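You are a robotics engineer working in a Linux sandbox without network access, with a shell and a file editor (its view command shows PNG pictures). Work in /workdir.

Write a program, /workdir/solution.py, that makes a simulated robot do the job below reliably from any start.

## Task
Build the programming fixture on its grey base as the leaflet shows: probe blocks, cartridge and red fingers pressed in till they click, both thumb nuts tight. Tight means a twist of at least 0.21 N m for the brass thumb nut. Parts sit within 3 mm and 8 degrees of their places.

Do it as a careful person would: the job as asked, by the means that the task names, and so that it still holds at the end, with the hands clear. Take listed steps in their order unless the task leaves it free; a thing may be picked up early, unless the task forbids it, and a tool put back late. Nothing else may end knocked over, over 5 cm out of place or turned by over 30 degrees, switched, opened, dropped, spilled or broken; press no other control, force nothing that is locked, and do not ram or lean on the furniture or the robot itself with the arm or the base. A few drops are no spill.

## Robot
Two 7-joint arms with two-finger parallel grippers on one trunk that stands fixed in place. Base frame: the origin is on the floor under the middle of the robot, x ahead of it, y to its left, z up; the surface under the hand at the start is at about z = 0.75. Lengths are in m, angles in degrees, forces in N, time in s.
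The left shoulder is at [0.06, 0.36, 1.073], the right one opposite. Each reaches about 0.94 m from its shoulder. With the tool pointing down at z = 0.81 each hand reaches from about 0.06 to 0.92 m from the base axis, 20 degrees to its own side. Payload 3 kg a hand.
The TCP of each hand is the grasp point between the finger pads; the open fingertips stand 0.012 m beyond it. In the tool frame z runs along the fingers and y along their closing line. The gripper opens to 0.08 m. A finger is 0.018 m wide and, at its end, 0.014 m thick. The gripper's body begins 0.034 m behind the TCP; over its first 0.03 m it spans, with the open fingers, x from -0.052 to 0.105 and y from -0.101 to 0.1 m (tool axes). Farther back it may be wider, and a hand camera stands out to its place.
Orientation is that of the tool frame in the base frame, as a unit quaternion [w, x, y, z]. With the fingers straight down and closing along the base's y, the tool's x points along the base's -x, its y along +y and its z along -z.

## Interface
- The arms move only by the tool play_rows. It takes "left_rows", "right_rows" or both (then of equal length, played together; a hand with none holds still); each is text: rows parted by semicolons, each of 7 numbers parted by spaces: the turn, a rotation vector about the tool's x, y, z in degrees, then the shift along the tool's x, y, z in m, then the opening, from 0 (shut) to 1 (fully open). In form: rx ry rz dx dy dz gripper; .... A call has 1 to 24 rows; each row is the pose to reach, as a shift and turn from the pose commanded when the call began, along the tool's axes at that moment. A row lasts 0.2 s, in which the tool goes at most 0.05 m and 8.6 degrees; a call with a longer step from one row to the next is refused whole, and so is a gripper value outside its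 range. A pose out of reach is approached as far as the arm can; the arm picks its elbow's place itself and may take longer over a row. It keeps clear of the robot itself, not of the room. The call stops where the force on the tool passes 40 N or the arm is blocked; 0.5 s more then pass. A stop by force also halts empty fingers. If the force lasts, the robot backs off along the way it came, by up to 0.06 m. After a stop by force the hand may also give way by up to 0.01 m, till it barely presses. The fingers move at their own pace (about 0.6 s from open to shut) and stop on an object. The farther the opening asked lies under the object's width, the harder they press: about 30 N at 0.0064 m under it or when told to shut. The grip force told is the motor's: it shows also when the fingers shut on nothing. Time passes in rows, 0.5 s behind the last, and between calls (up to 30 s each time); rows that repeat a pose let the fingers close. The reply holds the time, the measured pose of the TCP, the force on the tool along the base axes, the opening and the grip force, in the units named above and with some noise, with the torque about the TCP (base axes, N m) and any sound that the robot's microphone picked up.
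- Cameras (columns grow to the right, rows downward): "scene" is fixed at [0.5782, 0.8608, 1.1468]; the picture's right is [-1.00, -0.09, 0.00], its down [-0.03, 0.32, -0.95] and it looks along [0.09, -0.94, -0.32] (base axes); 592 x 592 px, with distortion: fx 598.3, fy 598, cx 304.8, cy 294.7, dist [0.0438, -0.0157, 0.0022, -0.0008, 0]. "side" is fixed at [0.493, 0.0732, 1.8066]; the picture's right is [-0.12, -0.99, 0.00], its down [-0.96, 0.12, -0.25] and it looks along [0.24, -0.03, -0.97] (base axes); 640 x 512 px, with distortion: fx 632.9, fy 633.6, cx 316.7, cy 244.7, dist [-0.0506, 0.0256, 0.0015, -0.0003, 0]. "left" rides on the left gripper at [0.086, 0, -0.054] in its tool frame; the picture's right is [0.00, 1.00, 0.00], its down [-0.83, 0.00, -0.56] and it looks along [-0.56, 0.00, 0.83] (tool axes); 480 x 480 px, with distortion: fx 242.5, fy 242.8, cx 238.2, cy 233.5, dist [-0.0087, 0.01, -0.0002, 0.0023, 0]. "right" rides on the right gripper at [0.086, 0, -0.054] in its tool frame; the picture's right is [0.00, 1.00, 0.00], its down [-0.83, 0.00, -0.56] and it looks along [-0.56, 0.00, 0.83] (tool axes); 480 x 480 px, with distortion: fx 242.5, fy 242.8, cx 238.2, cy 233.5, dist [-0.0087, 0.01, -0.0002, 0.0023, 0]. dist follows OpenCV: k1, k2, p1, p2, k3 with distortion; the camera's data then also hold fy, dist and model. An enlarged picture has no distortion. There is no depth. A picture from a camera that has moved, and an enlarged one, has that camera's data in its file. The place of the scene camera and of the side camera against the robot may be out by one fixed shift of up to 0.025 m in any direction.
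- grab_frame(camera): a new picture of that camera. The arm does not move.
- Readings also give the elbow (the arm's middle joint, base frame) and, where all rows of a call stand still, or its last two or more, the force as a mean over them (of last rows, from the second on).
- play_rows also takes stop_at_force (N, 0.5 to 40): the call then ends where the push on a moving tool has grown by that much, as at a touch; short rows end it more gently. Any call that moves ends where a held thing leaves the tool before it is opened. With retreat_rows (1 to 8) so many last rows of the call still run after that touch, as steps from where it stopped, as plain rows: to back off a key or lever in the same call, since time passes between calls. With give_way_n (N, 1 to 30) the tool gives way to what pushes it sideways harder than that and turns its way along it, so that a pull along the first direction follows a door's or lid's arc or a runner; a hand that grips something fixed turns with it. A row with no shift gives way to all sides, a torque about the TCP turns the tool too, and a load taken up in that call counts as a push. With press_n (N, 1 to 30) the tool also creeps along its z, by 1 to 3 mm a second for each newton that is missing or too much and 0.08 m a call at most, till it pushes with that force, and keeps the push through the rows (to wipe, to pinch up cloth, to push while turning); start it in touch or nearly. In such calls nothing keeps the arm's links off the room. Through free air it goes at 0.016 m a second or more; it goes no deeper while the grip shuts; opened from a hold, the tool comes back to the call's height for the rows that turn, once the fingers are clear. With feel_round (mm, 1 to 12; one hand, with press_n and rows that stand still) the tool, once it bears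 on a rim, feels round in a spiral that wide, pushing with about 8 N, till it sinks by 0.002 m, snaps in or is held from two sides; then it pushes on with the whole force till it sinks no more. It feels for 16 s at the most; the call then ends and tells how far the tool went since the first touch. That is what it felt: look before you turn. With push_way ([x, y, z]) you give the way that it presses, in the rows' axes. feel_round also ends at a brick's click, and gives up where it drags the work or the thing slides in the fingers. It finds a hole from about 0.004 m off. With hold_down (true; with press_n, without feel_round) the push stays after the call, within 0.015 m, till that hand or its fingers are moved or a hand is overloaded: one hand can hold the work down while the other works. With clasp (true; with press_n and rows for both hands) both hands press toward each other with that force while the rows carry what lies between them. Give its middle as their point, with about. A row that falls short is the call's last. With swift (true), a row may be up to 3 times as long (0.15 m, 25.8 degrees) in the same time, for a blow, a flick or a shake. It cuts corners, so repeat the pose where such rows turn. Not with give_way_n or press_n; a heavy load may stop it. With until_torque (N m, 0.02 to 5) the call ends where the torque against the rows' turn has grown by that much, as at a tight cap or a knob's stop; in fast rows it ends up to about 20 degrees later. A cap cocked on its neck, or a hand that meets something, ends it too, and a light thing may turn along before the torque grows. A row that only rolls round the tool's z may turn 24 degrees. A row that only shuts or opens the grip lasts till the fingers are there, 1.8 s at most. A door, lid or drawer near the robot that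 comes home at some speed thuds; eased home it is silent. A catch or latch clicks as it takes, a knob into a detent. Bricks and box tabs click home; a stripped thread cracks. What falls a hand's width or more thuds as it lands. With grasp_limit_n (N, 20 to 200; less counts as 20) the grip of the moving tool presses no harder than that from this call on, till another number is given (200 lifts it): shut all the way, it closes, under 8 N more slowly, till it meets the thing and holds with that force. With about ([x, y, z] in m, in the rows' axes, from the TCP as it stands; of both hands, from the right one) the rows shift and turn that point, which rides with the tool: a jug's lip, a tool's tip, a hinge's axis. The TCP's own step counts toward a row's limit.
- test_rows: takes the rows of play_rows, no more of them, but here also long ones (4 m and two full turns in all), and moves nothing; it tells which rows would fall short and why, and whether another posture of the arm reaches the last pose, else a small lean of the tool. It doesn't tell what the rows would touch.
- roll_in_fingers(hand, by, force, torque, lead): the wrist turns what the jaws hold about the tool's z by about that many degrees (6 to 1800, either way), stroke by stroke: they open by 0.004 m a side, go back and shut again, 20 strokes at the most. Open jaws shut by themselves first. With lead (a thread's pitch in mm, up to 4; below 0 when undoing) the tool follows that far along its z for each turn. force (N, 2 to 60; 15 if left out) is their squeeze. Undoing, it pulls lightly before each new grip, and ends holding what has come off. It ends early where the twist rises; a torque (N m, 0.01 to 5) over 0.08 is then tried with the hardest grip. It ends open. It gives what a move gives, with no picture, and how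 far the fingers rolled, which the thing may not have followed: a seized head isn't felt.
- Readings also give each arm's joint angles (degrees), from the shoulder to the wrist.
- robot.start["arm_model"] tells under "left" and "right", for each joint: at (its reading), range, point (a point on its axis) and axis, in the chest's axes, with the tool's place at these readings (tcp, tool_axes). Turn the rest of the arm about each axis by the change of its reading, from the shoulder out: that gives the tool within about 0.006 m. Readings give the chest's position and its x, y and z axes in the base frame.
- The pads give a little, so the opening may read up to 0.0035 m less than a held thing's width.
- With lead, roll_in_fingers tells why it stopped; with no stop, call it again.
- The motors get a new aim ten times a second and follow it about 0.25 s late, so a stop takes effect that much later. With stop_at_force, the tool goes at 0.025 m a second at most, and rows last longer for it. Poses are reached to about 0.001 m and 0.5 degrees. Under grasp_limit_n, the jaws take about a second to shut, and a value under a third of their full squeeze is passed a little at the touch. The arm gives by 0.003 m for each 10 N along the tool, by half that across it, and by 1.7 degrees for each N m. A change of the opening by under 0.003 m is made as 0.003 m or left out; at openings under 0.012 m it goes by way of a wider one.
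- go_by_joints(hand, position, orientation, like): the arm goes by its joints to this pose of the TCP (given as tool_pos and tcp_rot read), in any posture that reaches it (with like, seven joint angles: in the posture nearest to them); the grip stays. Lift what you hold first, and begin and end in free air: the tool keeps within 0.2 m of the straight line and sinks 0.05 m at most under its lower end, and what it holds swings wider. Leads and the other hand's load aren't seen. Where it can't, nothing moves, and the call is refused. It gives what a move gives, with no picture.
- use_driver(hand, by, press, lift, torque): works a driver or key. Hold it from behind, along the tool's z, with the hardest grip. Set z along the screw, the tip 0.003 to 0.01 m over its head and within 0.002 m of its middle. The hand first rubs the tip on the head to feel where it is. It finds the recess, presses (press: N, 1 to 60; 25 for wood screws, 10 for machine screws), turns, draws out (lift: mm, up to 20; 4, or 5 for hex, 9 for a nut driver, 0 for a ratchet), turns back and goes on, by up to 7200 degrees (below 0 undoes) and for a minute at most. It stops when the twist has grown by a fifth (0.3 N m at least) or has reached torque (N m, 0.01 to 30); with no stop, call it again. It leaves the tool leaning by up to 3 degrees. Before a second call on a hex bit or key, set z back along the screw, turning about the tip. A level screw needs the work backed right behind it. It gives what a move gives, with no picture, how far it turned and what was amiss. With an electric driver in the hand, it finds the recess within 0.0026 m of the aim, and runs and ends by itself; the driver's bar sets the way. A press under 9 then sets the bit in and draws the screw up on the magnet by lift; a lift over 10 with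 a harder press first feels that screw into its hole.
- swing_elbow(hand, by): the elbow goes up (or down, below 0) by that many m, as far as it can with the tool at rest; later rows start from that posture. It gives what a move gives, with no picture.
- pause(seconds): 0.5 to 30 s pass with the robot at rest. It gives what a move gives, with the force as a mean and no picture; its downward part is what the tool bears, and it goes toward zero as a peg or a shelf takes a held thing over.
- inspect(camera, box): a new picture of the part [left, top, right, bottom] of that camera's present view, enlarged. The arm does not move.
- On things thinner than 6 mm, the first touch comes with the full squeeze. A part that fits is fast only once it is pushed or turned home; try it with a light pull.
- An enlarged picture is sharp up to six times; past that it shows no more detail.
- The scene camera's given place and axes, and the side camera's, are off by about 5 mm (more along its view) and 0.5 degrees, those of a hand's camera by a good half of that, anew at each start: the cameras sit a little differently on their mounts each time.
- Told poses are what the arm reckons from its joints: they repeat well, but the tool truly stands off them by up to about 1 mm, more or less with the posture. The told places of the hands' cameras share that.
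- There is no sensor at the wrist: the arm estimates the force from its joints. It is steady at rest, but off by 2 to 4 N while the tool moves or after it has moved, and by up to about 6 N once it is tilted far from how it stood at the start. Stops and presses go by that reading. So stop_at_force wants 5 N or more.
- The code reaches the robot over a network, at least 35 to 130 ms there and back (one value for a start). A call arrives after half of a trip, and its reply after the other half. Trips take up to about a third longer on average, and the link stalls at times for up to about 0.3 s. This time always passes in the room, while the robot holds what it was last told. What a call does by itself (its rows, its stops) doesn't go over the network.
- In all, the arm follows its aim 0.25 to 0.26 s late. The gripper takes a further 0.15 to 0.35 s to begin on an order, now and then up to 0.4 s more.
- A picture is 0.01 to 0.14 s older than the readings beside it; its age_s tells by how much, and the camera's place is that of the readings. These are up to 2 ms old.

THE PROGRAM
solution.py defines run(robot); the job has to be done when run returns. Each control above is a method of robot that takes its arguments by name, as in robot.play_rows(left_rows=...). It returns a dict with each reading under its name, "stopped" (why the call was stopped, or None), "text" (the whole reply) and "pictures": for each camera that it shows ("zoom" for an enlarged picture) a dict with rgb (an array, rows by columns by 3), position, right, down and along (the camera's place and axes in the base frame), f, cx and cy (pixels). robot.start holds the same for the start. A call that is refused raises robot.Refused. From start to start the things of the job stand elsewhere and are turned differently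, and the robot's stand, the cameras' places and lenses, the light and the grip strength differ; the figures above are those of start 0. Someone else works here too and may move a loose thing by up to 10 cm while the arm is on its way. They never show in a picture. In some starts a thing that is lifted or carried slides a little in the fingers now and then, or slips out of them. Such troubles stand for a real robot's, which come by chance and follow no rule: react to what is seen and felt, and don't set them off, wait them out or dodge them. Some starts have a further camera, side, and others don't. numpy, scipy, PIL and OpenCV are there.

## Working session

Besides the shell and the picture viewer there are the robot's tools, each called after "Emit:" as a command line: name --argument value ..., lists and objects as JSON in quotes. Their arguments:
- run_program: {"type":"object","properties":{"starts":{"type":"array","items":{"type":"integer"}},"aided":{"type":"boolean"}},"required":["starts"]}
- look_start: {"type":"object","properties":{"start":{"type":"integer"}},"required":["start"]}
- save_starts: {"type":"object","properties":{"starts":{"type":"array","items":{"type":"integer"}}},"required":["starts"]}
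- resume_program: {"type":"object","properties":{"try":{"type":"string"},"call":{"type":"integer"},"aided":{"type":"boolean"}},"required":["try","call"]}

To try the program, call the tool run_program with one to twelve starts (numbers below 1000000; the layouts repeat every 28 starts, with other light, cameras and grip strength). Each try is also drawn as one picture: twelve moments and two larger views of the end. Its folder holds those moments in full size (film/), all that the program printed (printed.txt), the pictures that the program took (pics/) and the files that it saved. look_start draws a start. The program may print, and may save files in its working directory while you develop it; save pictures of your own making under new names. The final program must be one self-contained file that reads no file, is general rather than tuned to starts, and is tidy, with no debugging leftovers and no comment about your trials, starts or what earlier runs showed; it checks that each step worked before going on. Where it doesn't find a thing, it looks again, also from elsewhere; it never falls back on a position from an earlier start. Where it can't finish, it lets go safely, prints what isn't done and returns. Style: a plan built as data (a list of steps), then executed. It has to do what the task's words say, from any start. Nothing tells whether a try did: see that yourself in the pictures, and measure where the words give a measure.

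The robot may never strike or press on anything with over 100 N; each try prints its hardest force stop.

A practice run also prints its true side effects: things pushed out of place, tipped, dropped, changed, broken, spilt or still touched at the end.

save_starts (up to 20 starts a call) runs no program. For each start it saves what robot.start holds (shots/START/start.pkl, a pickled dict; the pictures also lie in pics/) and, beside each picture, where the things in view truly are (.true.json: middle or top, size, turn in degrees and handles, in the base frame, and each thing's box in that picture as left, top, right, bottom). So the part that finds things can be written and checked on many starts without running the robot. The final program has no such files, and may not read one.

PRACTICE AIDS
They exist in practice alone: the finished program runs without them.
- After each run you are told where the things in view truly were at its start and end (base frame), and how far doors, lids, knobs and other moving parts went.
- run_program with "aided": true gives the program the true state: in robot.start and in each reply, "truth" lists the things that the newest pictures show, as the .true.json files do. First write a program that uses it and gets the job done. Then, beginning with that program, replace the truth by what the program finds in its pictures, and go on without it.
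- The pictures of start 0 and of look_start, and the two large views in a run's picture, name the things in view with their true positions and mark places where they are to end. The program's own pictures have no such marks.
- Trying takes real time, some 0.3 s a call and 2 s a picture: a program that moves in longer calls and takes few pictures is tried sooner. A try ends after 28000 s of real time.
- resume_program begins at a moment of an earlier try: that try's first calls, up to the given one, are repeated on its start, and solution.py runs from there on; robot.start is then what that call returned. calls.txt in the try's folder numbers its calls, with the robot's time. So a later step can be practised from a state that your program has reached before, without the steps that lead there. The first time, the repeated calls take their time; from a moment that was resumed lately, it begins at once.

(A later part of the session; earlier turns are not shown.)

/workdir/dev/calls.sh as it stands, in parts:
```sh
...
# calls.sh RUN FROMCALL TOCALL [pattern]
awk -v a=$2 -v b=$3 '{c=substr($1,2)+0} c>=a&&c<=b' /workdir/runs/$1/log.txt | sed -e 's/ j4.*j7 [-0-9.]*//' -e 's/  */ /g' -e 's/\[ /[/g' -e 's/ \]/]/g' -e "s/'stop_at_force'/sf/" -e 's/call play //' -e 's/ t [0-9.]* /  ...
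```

```bash
cd /workdir && cat > dev/cj.sh <<'E'
#!/bin/bash
# cj.sh RUN A B [pat]: calls with joints
awk -v a=$2 -v b=$3 '{c=substr($1,2)+0} c>=a&&c<=b' /workdir/runs/$1/log.txt | grep -E "call " | sed -e 's/  */ /g' -e 's/\[ /[/g' -e 's/ \]/]/g' -e "s/'stop_at_force'/sf/" -e 's/call play //' -e 's/ t [0-9.]* / /' -e "s/'stops so far[^']*'//" -e 's/\.[0-9]*\([], ]\)/\1/g' -e 's/ o 0 / g/' | cut -c1-${W:-190} | grep -E "${4:-.}"
E
chmod +x dev/cj.sh; dev/cj.sh 043_start40 2034 2038; echo; dev/cj.sh 043_start40 2073 2100; echo; dev/cj.sh 043_start40 2172 2183
```

```text
[2035] l 5 {sf: 20} [775 60 823] F [-1, 1, -1] g32 j4 57 j7 -43 STOP ['stopped in row 2 (left hand): the held thing left the tool; the commanded pose is now the measured one']
[2036] l 3 [775 60 823] F [-1, 1, -0] g0 j4 56 j7 -43.9
[2037] l 5 [775 61 868] F [0, -1, -1] g0 j4 58 j7 -43.9

[2073] l 3 [775 62 876] F [1, -0, -1] g44 j4 74 j7 -29.8
[2074] l 11 [604 -220 878] F [0, -0, -0] g44 j4 59 j7 -79.1
[2075] l 7 [601 -219 779] F [1, 1, -0] g44 j4 56 j7 -79.2
[2078] l 1 {sf: 12} [601 -218 770] F [-1, 0, -0] g44 j4 56 j7 -79.2
[2079] l 1 {sf: 12} [601 -219 770] F [-1, 0, -0] g44 j4 56 j7 -79.2
[2080] l 1 {sf: 12} [601 -219 769] F [-1, 0, 0] g45 j4 55 j7 -79.2
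[2081] l 1 {sf: 12} [601 -219 769] F [-1, 0, -0] g45 j4 55 j7 -79.2
[2082] l 1 {sf: 12} [602 -218 769] F [-1, 0, 0] g45 j4 55 j7 -79.3
[2083] l 1 {sf: 12} [601 -219 769] F [-0, -0, 0] g44 j4 55 j7 -79.2
[2084] l 4 {sf: 7} [601 -219 767] F [-0, -0, 1] g45 j4 55 j7 -79.2
[2086] l 3 [601 -219 765] F [-0, -0, -0] g0 j4 55 j7 -79.2
[2087] l 5 [602 -218 810] F [2, 1, 0] g0 j4 59 j7 -79.0
[2089] l 20 [446 427 994] F [-0, -1, -0] g0 j4 153 j7 -10.6
[2090] l 1 [438 459 1003] F [0, -0, -2] g0 j4 152 j7 -8.8
[2091] r 9 [598 -218 899] F [-1, -1, 1] g0 j4 121 j7 34.2

[2172] r 4 [833 -299 882] F [0, 0, 0] g44 j4 63 j7 23.4
[2173] r 10 [771 -68 883] F [-0, -0, 1] g44 j4 65 j7 54 ['right hand out of reach, approached as far as the arm can: row 8 (row 8: joint 1 at its end (1 is at the shoul']
[2174] r 6 [771 -67 882] F [-0, -0, 1] g44 j4 65 j7 55 ['right hand out of reach, approached as far as the arm can: row 1 (row 1: joint 1 at its end (1 is at the shoul']
[2177] r 3 [770 -66 881] F [-0, -0, 1] g45 j4 65 j7 55 ['right hand out of reach, approached as far as the arm can: row 1 (row 1: joint 1 at its end (1 is at the shoul']
[2178] r 7 [770 -65 881] F [0, -0, 1] g44 j4 65 j7 55 ['right hand out of reach, approached as far as the arm can: row 1 (row 1: joint 1 at its end (1 is at the shoul']
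[2181] r 3 {sf: 12} [769 -64 881] F [0, -0, 2] g44 j4 65 j7 55 ['right hand out of reach, approached as far as the arm can: row 1 (row 1: joint 1 at its end (1 is at the shoul']
[2182] r 3 {sf: 12} [769 -63 880] F [0, 0, 2] g45 j4 66 j7 56 ['right hand out of reach, approached as far as the arm can: row 1 (row 1: joint 1 at its end (1 is at the shoul']
[2183] r 3 {sf: 12} [769 -63 879] F [0, -0, 2] g44 j4 65 j7 56 ['right hand out of reach, approached as far as the arm can: row 1 (row 1: joint 1 at its end (1 is at the shoul']
```

```bash
cd /workdir; ls; ls runs | tail -15; wc -l src/*
```

```text
dev
pics
runs
shots
solution.py
src
start0
041_start30
041_start34
042_start28
042_start30
042_start34
043_start38
043_start39
043_start40
043_start41
043_start42
043_start43
043_start44
043_start45
043_start46
043_start47
  154 src/a_geometry.py
  125 src/b_parts.py
  171 src/c_view.py
  157 src/d_arm.py
  263 src/e_scene.py
  147 src/f_grips.py
  482 src/g_job.py
 1499 total
```

```bash
cd /workdir; cat src/a_geometry.py src/b_parts.py src/d_arm.py
```

```text
"""Builds the programming fixture shown on the leaflet, with two arms and their hand cameras.

The gold contacts on the base locate it and calibrate both cameras. Each part is then found by
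its colour, measured by fitting its outline, taken with a grip that is within reach and clear
of its neighbours, measured again in the fingers, put home and checked. Lengths are in m,
angles in degrees, and poses are 4 x 4 matrices in the robot's base frame.
"""
import functools
import itertools
import re
from dataclasses import dataclass

import cv2
import numpy as np
from scipy import ndimage
from scipy.optimize import least_squares
from scipy.spatial import ConvexHull
from scipy.spatial.transform import Rotation

MM = 0.001
UP = np.array([0.0, 0.0, 1.0])


class Trouble(Exception):
    """A step did not go as it should."""


# ---------------------------------------------------------------- geometry

def pose(position=(0, 0, 0), axes=None):
    result = np.eye(4)
    result[:3, 3] = position
    if axes is not None:
        result[:3, :3] = axes
    return result


def turn(x=0.0, y=0.0, z=0.0):
    return Rotation.from_rotvec([x, y, z], degrees=True).as_matrix()


def rotvec(axes):
    return Rotation.from_matrix(axes).as_rotvec(degrees=True)


def inverse(frame):
    return pose(-frame[:3, :3].T @ frame[:3, 3], frame[:3, :3].T)


def apply(frame, points):
    return np.asarray(points) @ frame[:3, :3].T + frame[:3, 3]


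def turned_about(point, axes):
    return pose(point - axes @ point, axes)


def raised(frame, height):
    return pose(height * UP) @ frame


def yaw_of(frame):
    return np.degrees(np.arctan2(-frame[0, 1], frame[1, 1]))


def tilt_of(frame):
    return np.degrees(np.arccos(np.clip(frame[2, 2], -1, 1)))


def wrap(angle, period=360.0):
    return (angle + period / 2) % period - period / 2


def norm(vectors):
    return np.linalg.norm(vectors, axis=-1)


def tool_axes(yaw, lean=0.0):
    """Fingers down and the camera facing along yaw; a lean swings the fingertips that way too."""
    return turn(z=yaw) @ turn(y=180 - lean)


def subdivide(starts, ends, counts):
    """Points spread evenly over line segments, and the segment that each lies on."""
    index = np.repeat(np.arange(len(counts)), counts)
    share = (np.arange(len(index)) - (np.cumsum(counts) - counts)[index] + 0.5) / counts[index]
    return starts[index] + share[:, None] * (ends - starts)[index], index


class Solid:
    """A convex body, given by its corners in mm."""

    def __init__(self, corners):
        self.corners = np.array(corners, float) * MM
        self.planes = np.unique(ConvexHull(self.corners).equations.round(6), axis=0)

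    def distance(self, points):
        return (points @ self.planes[:, :3].T + self.planes[:, 3]).max(axis=-1)

    def hides(self, eye, points, grow):
        """Which points the body, grown by a margin, covers for an eye."""
        height = self.planes[:, :3] @ eye + self.planes[:, 3] - grow
        rate = (points - eye) @ self.planes[:, :3].T + 1e-12
        crossing = -height / rate
        enters = np.where(rate < 0, crossing, 0).max(axis=1).clip(min=0)
        leaves = np.where(rate > 0, crossing, 1).min(axis=1).clip(max=1)
        return enters < leaves

    def surface(self, spacing):
        """A cloud of points on the body's surface."""
        low, high = self.corners.min(axis=0), self.corners.max(axis=0)
        ticks = [np.linspace(a, b, int((b - a) / spacing) + 2) for a, b in zip(low, high)]
        grid = np.stack(np.meshgrid(*ticks), axis=-1).reshape(-1, 3)
        heights = grid @ self.planes[:, :3].T + self.planes[:, 3]
        depth = heights.max(axis=1)
        points = grid - depth[:, None] * self.planes[heights.argmax(axis=1), :3]
        return points[(abs(depth) < spacing / 2) & (self.distance(points) < 0.3 * MM)]


def ring(radius, z, x=0.0, y=0.0):
    angles = np.linspace(0, 2 * np.pi, 36, endpoint=False)
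    return np.c_[x + radius * np.cos(angles), y + radius * np.sin(angles), np.full(36, z)]


def oblong(length, width, z, x=0.0, y=0.0):
    return np.array([(x + a * length / 2, y + b * width / 2, z)
                     for a, b in ((-1, -1), (1, -1), (1, 1), (-1, 1))])


def box(xs, ys, zs, rounding=0.0):
    corners = np.array(list(itertools.product(xs, ys, zs)), float)
    inward = np.sign(corners.mean(axis=0) - corners) * rounding
    ways = [np.array(way) / norm(way) for way in itertools.product((0, 1), repeat=3) if any(way)]
    return Solid(np.unique(np.vstack([corners + inward * (1 - way) for way in ways]), axis=0))


def lathe(*profile, x=0.0, y=0.0):
    return Solid(np.vstack([ring(radius, z, x, y) for radius, z in profile]))


class Shape:
    """Convex solids, the outlines (in mm) on their flat faces, and trimmings that are only in the way."""

    def __init__(self, solids, outlines=(), trimmings=()):
        self.solids, self.bulk = solids, [*solids, *trimmings]
        self.outlines = [np.array(outline, float) * MM for outline in outlines]
        self.corners = np.vstack([solid.corners for solid in solids])
        low, high = self.corners.min(axis=0), self.corners.max(axis=0)
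        self.middle, self.size = (low + high) / 2, high - low
        self.facings = [np.sign(outline[0] - self.middle) * (np.ptp(outline, axis=0) == 0) for outline in self.outlines]
        self.cloud = np.vstack([solid.surface(np.clip(np.ptp(solid.corners[:, 0]) / 8, 3 * MM, 7 * MM))
                                for solid in self.bulk])


# ---------------------------------------------------------------- the parts and the plan

@dataclass(eq=False)
class Kind:
    """A kind of thing. Its frame lies under its middle, with x along its length. Sizes in mm."""
    name: str
    shape: Shape
    colour: tuple = None     # ranges of hue, saturation and brightness against the table's
    count: int = 1
    period: float = 0        # the turn after which it looks the same; 0 for round things
    widths: tuple = ()       # between the fingers: across it and, if that is possible, along it
    offsets: tuple = (0,)    # where along it the fingers may take it
    fingertips: float = 0    # how high on it the fingertips stay
    shank: float = 0         # how much of it hangs in a hole

    @property
    def small(self):
        return self.shape.size.max() < 0.1

    def resting(self, axes, point):
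        """Its pose when it is turned to these axes and lies on a point."""
        return pose(point - (*(axes @ self.shape.middle)[:2], (self.shape.corners @ axes[2]).min()), axes)

    def tumbles(self):
        """The ways in which it may have come to lie after a fall."""
        tilts = (95,) if self.shank else range(15, 181 if self is NUT else 91, 15) if self.small else (5, 12, 20, 30)
        return [turn(z=yaw) @ turn(*tilt * axis) for yaw in range(0, 360, 10 if self.small else 3)
                for tilt in tilts for axis in np.eye(2)[not self.period:]]


def sleeve_shape(height):
    return Shape([lathe((9, 0), (9, height))], [ring(9, height), ring(4.5, height)])


POSTS = (-82, 82)
STATIONS = (-32, 32)
PIN_HOLES = ((-23, 20), (41, 20), (-41, -20), (23, -20))
RAIL_HEIGHT = 16 * MM
RACK_HOLES = (-100, -60, -20, 20, 60, 100)
STRIPS = ((-32, 0, 3.154), (32, 0, 3.154), (0, 48, 3.839))
CONTACTS = MM * np.array([(x + (k - 3.5) * pitch, y, 30.4) for x, y, pitch in STRIPS for k in range(8)])
BLUE = ((200, 235), (0.4, 1), (0.35, 2))

BASE = Kind("grey base", Shape(
    [box((-105, 105), (-70, 70), (0, 30), 2)]
    + [lathe((4, 30), (4, 97), (3, 98.3), x=x) for x in POSTS],
    [ring(3, 98.3, x) for x in POSTS],
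    [box((x - 22, x + 22), (-15, 15), (30, 35)) for x in STATIONS] + [box((-26, 26), (36, 60), (30, 35))]),
    ((-60, 300), (0, 0.3), (0.05, 0.7)), period=180)
TRAY = Kind("blue tray", Shape([box((-110, 110), (-142, 142), (0, 4))]), BLUE, period=180)
RACK = Kind("blue rack", Shape(
    [box((-122, 122), (-22, 22), (3, 30)), box((-122, 122), (-35, 35), (0, 3))], [oblong(244, 44, 30)]),
    BLUE, period=180)
BLOCK = Kind("probe block", Shape([box((-18, 18), (-11, 11), (0, 16), 1.4)], [], [box((-6, 6), (-1, 1), (16, 24))]),
             ((15, 33), (0.4, 1), (0.25, 1.4)), 2, 180, (22, 36), fingertips=7)
CARTRIDGE = Kind("cartridge", Shape(
    [box((-22, 22), (-8, 8), (0, 30), 1.4)], [oblong(35.4, 15.1, y, y=15)[:, [0, 2, 1]] for y in (-8.1, 8.1)]),
    ((100, 155), (0.25, 1), (0.2, 2)), 1, 180, (16, 44), fingertips=17)
WHITE_SLEEVE = Kind("white sleeve", sleeve_shape(14), None, 2, 0, (18,), fingertips=3.5)
BLACK_SLEEVE = Kind("black sleeve", sleeve_shape(24), ((-60, 300), (0, 1), (0, 0.33)), 2, 0, (18,), fingertips=11)
PLATE = Kind("nest plate", Shape(
    [box((-96, 96), (-28, 28), (0.55, 5.85), 0.1)],
    [ring(4.75, 5.85, x) for x in POSTS] + [oblong(38.2, 24.2, 5.85, x) for x in STATIONS]
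    + [ring(2.76, 5.85, x, y) for x, y in PIN_HOLES]),
    ((25, 75), (0.1, 0.35), (0.85, 2)), 1, 180, (56,), (-42, -38, 0, 38, 42), fingertips=-5)
BAR = Kind("pressure bar", Shape(
    [box((-96, 96), (-15, 15), (0, 8))],
    [oblong(192, 30, 8)] + [ring(4.7, 8, x) for x in POSTS] + [ring(4.27, 8, x) for x in STATIONS]),
    ((18, 38), (0.5, 1), (0.5, 2)), 1, 180, (30,), (-30, -15, 0, 15, 30), fingertips=-4)
PIN = Kind("locating pin", Shape(
    [lathe((4.5, 8), (4.5, 16.3), (3, 20)), lathe((1.7, 0), (2.5, 1), (2.5, 8))], [ring(3, 20)]),
    None, 4, 0, (9,), fingertips=10.3, shank=8)
NUT = Kind("thumb nut", Shape(
    [lathe((13.5, 5), (13.5, 15)), lathe((7, 0), (7, 5))], [ring(13.5, 15), ring(4.3, 15)]),
    ((35, 58), (0.3, 1), (0.25, 2)), 2, 0, (28,), fingertips=3.5)
FINGER = Kind("red finger", Shape(
    [lathe((7.1, 25), (8, 25.9), (8, 36.1), (7.1, 37)), lathe((1.5, 0), (4, 6), (4, 25))]),
    ((-20, 12), (0.45, 1), (0.25, 2)), 2, 0, (16,), fingertips=26.5, shank=25)
KINDS = (BASE, RACK, TRAY, PLATE, BAR, BLOCK, CARTRIDGE, NUT, FINGER, BLACK_SLEEVE, WHITE_SLEEVE, PIN)


@dataclass(eq=False)
class Step:
    """One part to fit. Sizes in mm."""
    kind: Kind
    onto: Kind
    place: tuple     # in the frame of what it goes onto
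    rims: tuple      # the heights over its place at which it passes an edge that may catch it
    finish: str      # press, slide (down a post), seat, ease or screw

    @property
    def end(self):
        """The height to which the part is lowered. A sleeve is let go before the post meets the palm."""
        return {"press": 0.7, "seat": 0, "ease": 6.3, "screw": 7, "slide": self.rims[0] - self.kind.fingertips - 37}[self.finish]


PLAN = (
    [Step(BLOCK, BASE, (x, 0, 30), (6,), "press") for x in STATIONS]
    + [Step(CARTRIDGE, BASE, (0, 48, 30), (6,), "press")]
    + [Step(WHITE_SLEEVE, BASE, (x, 0, 30), (68.3, 51), "slide") for x in POSTS]
    + [Step(PLATE, BASE, (0, 0, 44), (54.3, 37, 2), "seat")]
    + [Step(PIN, PLATE, (x, y, -2), (8,), "ease") for x, y in PIN_HOLES]
    + [Step(BLACK_SLEEVE, BASE, (x, 0, 50), (48.3, 31), "slide") for x in POSTS]
    + [Step(BAR, BASE, (0, 0, 74), (24.3, 7), "seat")]
    + [Step(NUT, BASE, (x, 0, 82), (16.3,), "screw") for x in POSTS]
    + [Step(FINGER, BAR, (x, 0, -17), (25,), "press") for x in STATIONS]
)


@dataclass(eq=False)
class Thing:
    kind: Kind
    frame: np.ndarray
    step: Step = None    # the step that fitted it
    doubt: object = None    # the one view that has shown it so far, if it lies in an unusual way

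    @property
    def middle(self):
        return apply(self.frame, self.kind.shape.middle)

    def covers(self, point):
        """Whether a point lies over or under the thing's main body."""
        return (abs(apply(inverse(self.frame), point)) < self.kind.shape.solids[0].corners.max(axis=0))[:2].all()


# ---------------------------------------------------------------- an arm

FULL_OPENING = 0.08
TOLD_MOUNT = pose((0.0862, 0, -0.054), turn(y=-34.23) @ turn(z=90))
HAND = [
    Solid([(a * x, b * y, z) for x, y, z in ((19, 93, -34), (22, 101, -42), (30, 102, -100))
           for a in (-1, 1) for b in (-1, 1)]),
    box((-52, -26), (-18, 18), (-85, -43)),
    Solid([(x, y, z) for x, z in ((75, -60), (96, -45), (112, -68), (91, -83)) for y in (-15, 15)]),
    Solid([(x, y, z) for x, z in ((28, -86), (80, -64), (86, -76), (33, -98)) for y in (-8, 8)]),
    box((-48, 48), (-48, 48), (-210, -100)),
]
HAND_CORNERS = np.vstack([solid.corners for solid in HAND])


@functools.cache
def fingers_at(opening):
    solids = []
    for side in (-1, 1):
        inner = side * opening / MM / 2
        solids.append(box((-9, 9), (inner, inner + side * 14), (-6, 12)))
        solids.append(Solid([(a * x, inner + side * y, z) for a in (-1, 1) for x, y, z in (
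            (9, 8, -6), (9, 15, -6), (11, 27, -24), (11, 27, -34), (11, 12, -34))]))
    return solids


def camera_axes(picture):
    return Rotation.from_matrix(np.c_[picture["right"], picture["down"], picture["along"]]).as_matrix()


def displacement(hinges, angles):
    """How a chain's end moves when it turns about its hinges, each a point and an axis."""
    return functools.reduce(np.matmul, [turned_about(point, turn(*axis * angle))
                                        for (point, axis), angle in zip(hinges, angles)], np.eye(4))


class Arm:
    def __init__(self, robot, side):
        self.robot, self.side = robot, side
        self.outward = 1 if side == "left" else -1
        start = robot.start
        chest = pose(start["chest position"], np.transpose(start["chest axes"]))
        self.shoulder = apply(chest, (0.06, 0.36 * self.outward, 0))
        model = start["arm_model"][side]
        self.hinges = list(zip(apply(chest, model["point"]), np.array(model["axis"]) @ chest[:3, :3].T))
        self.first_joints = np.array(model["at"])
        self.joint_errors = np.zeros(7)
        self.anchor = np.eye(4)         # makes this arm agree with the other on where the base is
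        self.mount = TOLD_MOUNT
        self.load = self.held = None    # the thing in the fingers, and its pose in the tool frame
        self.clicked = False
        self.read(start)
        self.grip = min(self.opening / FULL_OPENING, 1.0)

    def corrected(self, told, joints, errors):
        """Where the tool truly is if the joints' readings have these errors."""
        angles = joints - self.first_joints
        return displacement(self.hinges, angles + errors) @ inverse(displacement(self.hinges, angles)) @ told

    def locate(self, position, axes):
        self.told = pose(position, axes)
        self.tool = self.anchor @ self.corrected(self.told, self.joints, self.joint_errors)

    def read(self, reply):
        self.joints = np.array(reply[f"{self.side}_joint angles"])
        w, *vector = reply[f"{self.side}_tcp_rot"]
        self.locate(reply[f"{self.side}_tool_pos"], Rotation.from_quat([*vector, w]).as_matrix())
        self.opening = reply[f"{self.side}_opening"]
        self.force = np.array(reply[f"{self.side}_force"])
        for sound in re.findall(r"\b(snap|click|pop)\b", reply["text"]):
            self.clicked = sound != "pop"
        return reply

    def wait(self):
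        self.read(self.robot.pause(seconds=0.5))

    def bearing(self, position):
        return np.degrees(np.arctan2(*(position - self.shoulder)[1::-1]))

    def split(self, tool):
        """A tool pose's swing from upright, and its yaw within the wrist's range."""
        axis = np.cross(-UP, tool[:3, 2])
        swing = axis * np.degrees(np.arctan2(norm(axis), -tool[2, 2])) / max(norm(axis), 1e-9)
        centre = self.bearing(tool[:3, 3]) - 40 * self.outward
        return swing, centre + wrap(yaw_of(turn(*swing).T @ tool[:3, :3]) - centre)

    def slack(self, tool):
        """How much farther the arm could stretch at a pose; below 0 where it cannot take it."""
        along = tool[:3, 2]
        span = tool[:3, 3] - 0.207 * along - self.shoulder
        across = span - (span @ along) * along
        twist = np.degrees(np.arctan2(-across @ tool[:3, 1], -across @ tool[:3, 0]))
        if abs(wrap(twist + 40 * self.outward)) > 145:
            return -1.0
        return 0.7194 - np.hypot(norm(across) - 0.088, span @ along)

    def play(self, rows, **options):
        text = ";".join(" ".join(f"{value:.5f}" for value in (*rotvec(row[:3, :3]), *row[:3, 3], self.grip))
                        for row in rows)
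        return self.read(self.robot.play_rows(**{f"{self.side}_rows": text}, **options))

    def glide(self, goal, stride=0.035, **options):
        """Goes straight to a pose. Returns why it stopped early, if it did."""
        origin = self.tool
        (swing0, yaw0), (swing1, yaw1) = self.split(origin), self.split(goal)
        start, end = np.r_[origin[:3, 3], swing0, yaw0], np.r_[goal[:3, 3], swing1, yaw1]
        count = int(max(norm(end[:3] - start[:3]) / stride, (abs(yaw1 - yaw0) + norm(swing1 - swing0)) / 8)) + 1
        path = [pose(way[:3], turn(*way[3:6]) @ tool_axes(way[6])) for way in np.linspace(start, end, count + 1)]
        for first in range(1, count + 1, 20):
            back = inverse(path[first - 1])
            stopped = self.play([back @ frame for frame in path[first:first + 20]], **options)["stopped"]
            if stopped:
                return stopped
        return None

    def move(self, goal, stride=0.035, **options):
        stopped = self.glide(goal, stride, **options)
        if stopped:
            raise Trouble(f"the {self.side} arm stopped: {stopped}")

    def settle(self, goal, points=((0, 0, 0),), tolerance=0.3 * MM):
        """Nudges the tool, against the joints' friction, till points that ride with it are in place."""
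        for attempt in range(10):
            errors = apply(goal, points) - apply(self.tool, points)
            twist = rotvec(goal[:3, :3] @ self.tool[:3, :3].T)
            if norm(errors * [1, 1, 0.5]).max() < tolerance * (1 + attempt / 8) and norm(twist) < 0.6:
                return
            gain = 0.9 if norm(errors).max() > 1.5 * MM else 0.55
            if len(points) == 1 and norm(twist) < 0.45:
                twist = np.zeros(3)
            swing = turned_about(apply(self.tool, points).mean(axis=0), turn(*gain * twist))
            if self.glide(pose(gain * errors.mean(axis=0)) @ swing @ self.tool, stop_at_force=12):
                return

    def set_opening(self, opening, **options):
        self.grip = min(opening / FULL_OPENING, 1.0)
        return self.play([np.eye(4)] * 3, **options)

    def view(self, picture):
        self.locate(self.told[:3, 3], camera_axes(picture) @ TOLD_MOUNT[:3, :3].T)
        return View(picture, self.tool @ self.mount, [(self.tool, fingers_at(self.opening) + HAND[:1], 0.4 * MM)])

    def look(self):
        return self.view(self.robot.grab_frame(camera=self.side)["pictures"][self.side])

    def look_at(self, points, margin):
        """An enlarged view of the points, with a margin round them."""
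        lens = View(self.robot.start["pictures"][self.side], self.tool @ self.mount)
        pixels = lens.project(np.reshape(points, (-1, 3))).clip(0, lens.size)
        low, high = pixels.min(axis=0), pixels.max(axis=0)
        half = (high - low).max() / 2 + margin * lens.scale(np.reshape(points, (-1, 3)).mean(axis=0))
        half = int(np.clip(half, 40, lens.size.min() / 2 - 4))
        u, v = ((low + high) / 2).clip(half, lens.size - half).astype(int).tolist()
        reply = self.robot.inspect(camera=self.side, box=[u - half, v - half, u + half, v + half])
        return self.view(reply["pictures"]["zoom"])
```

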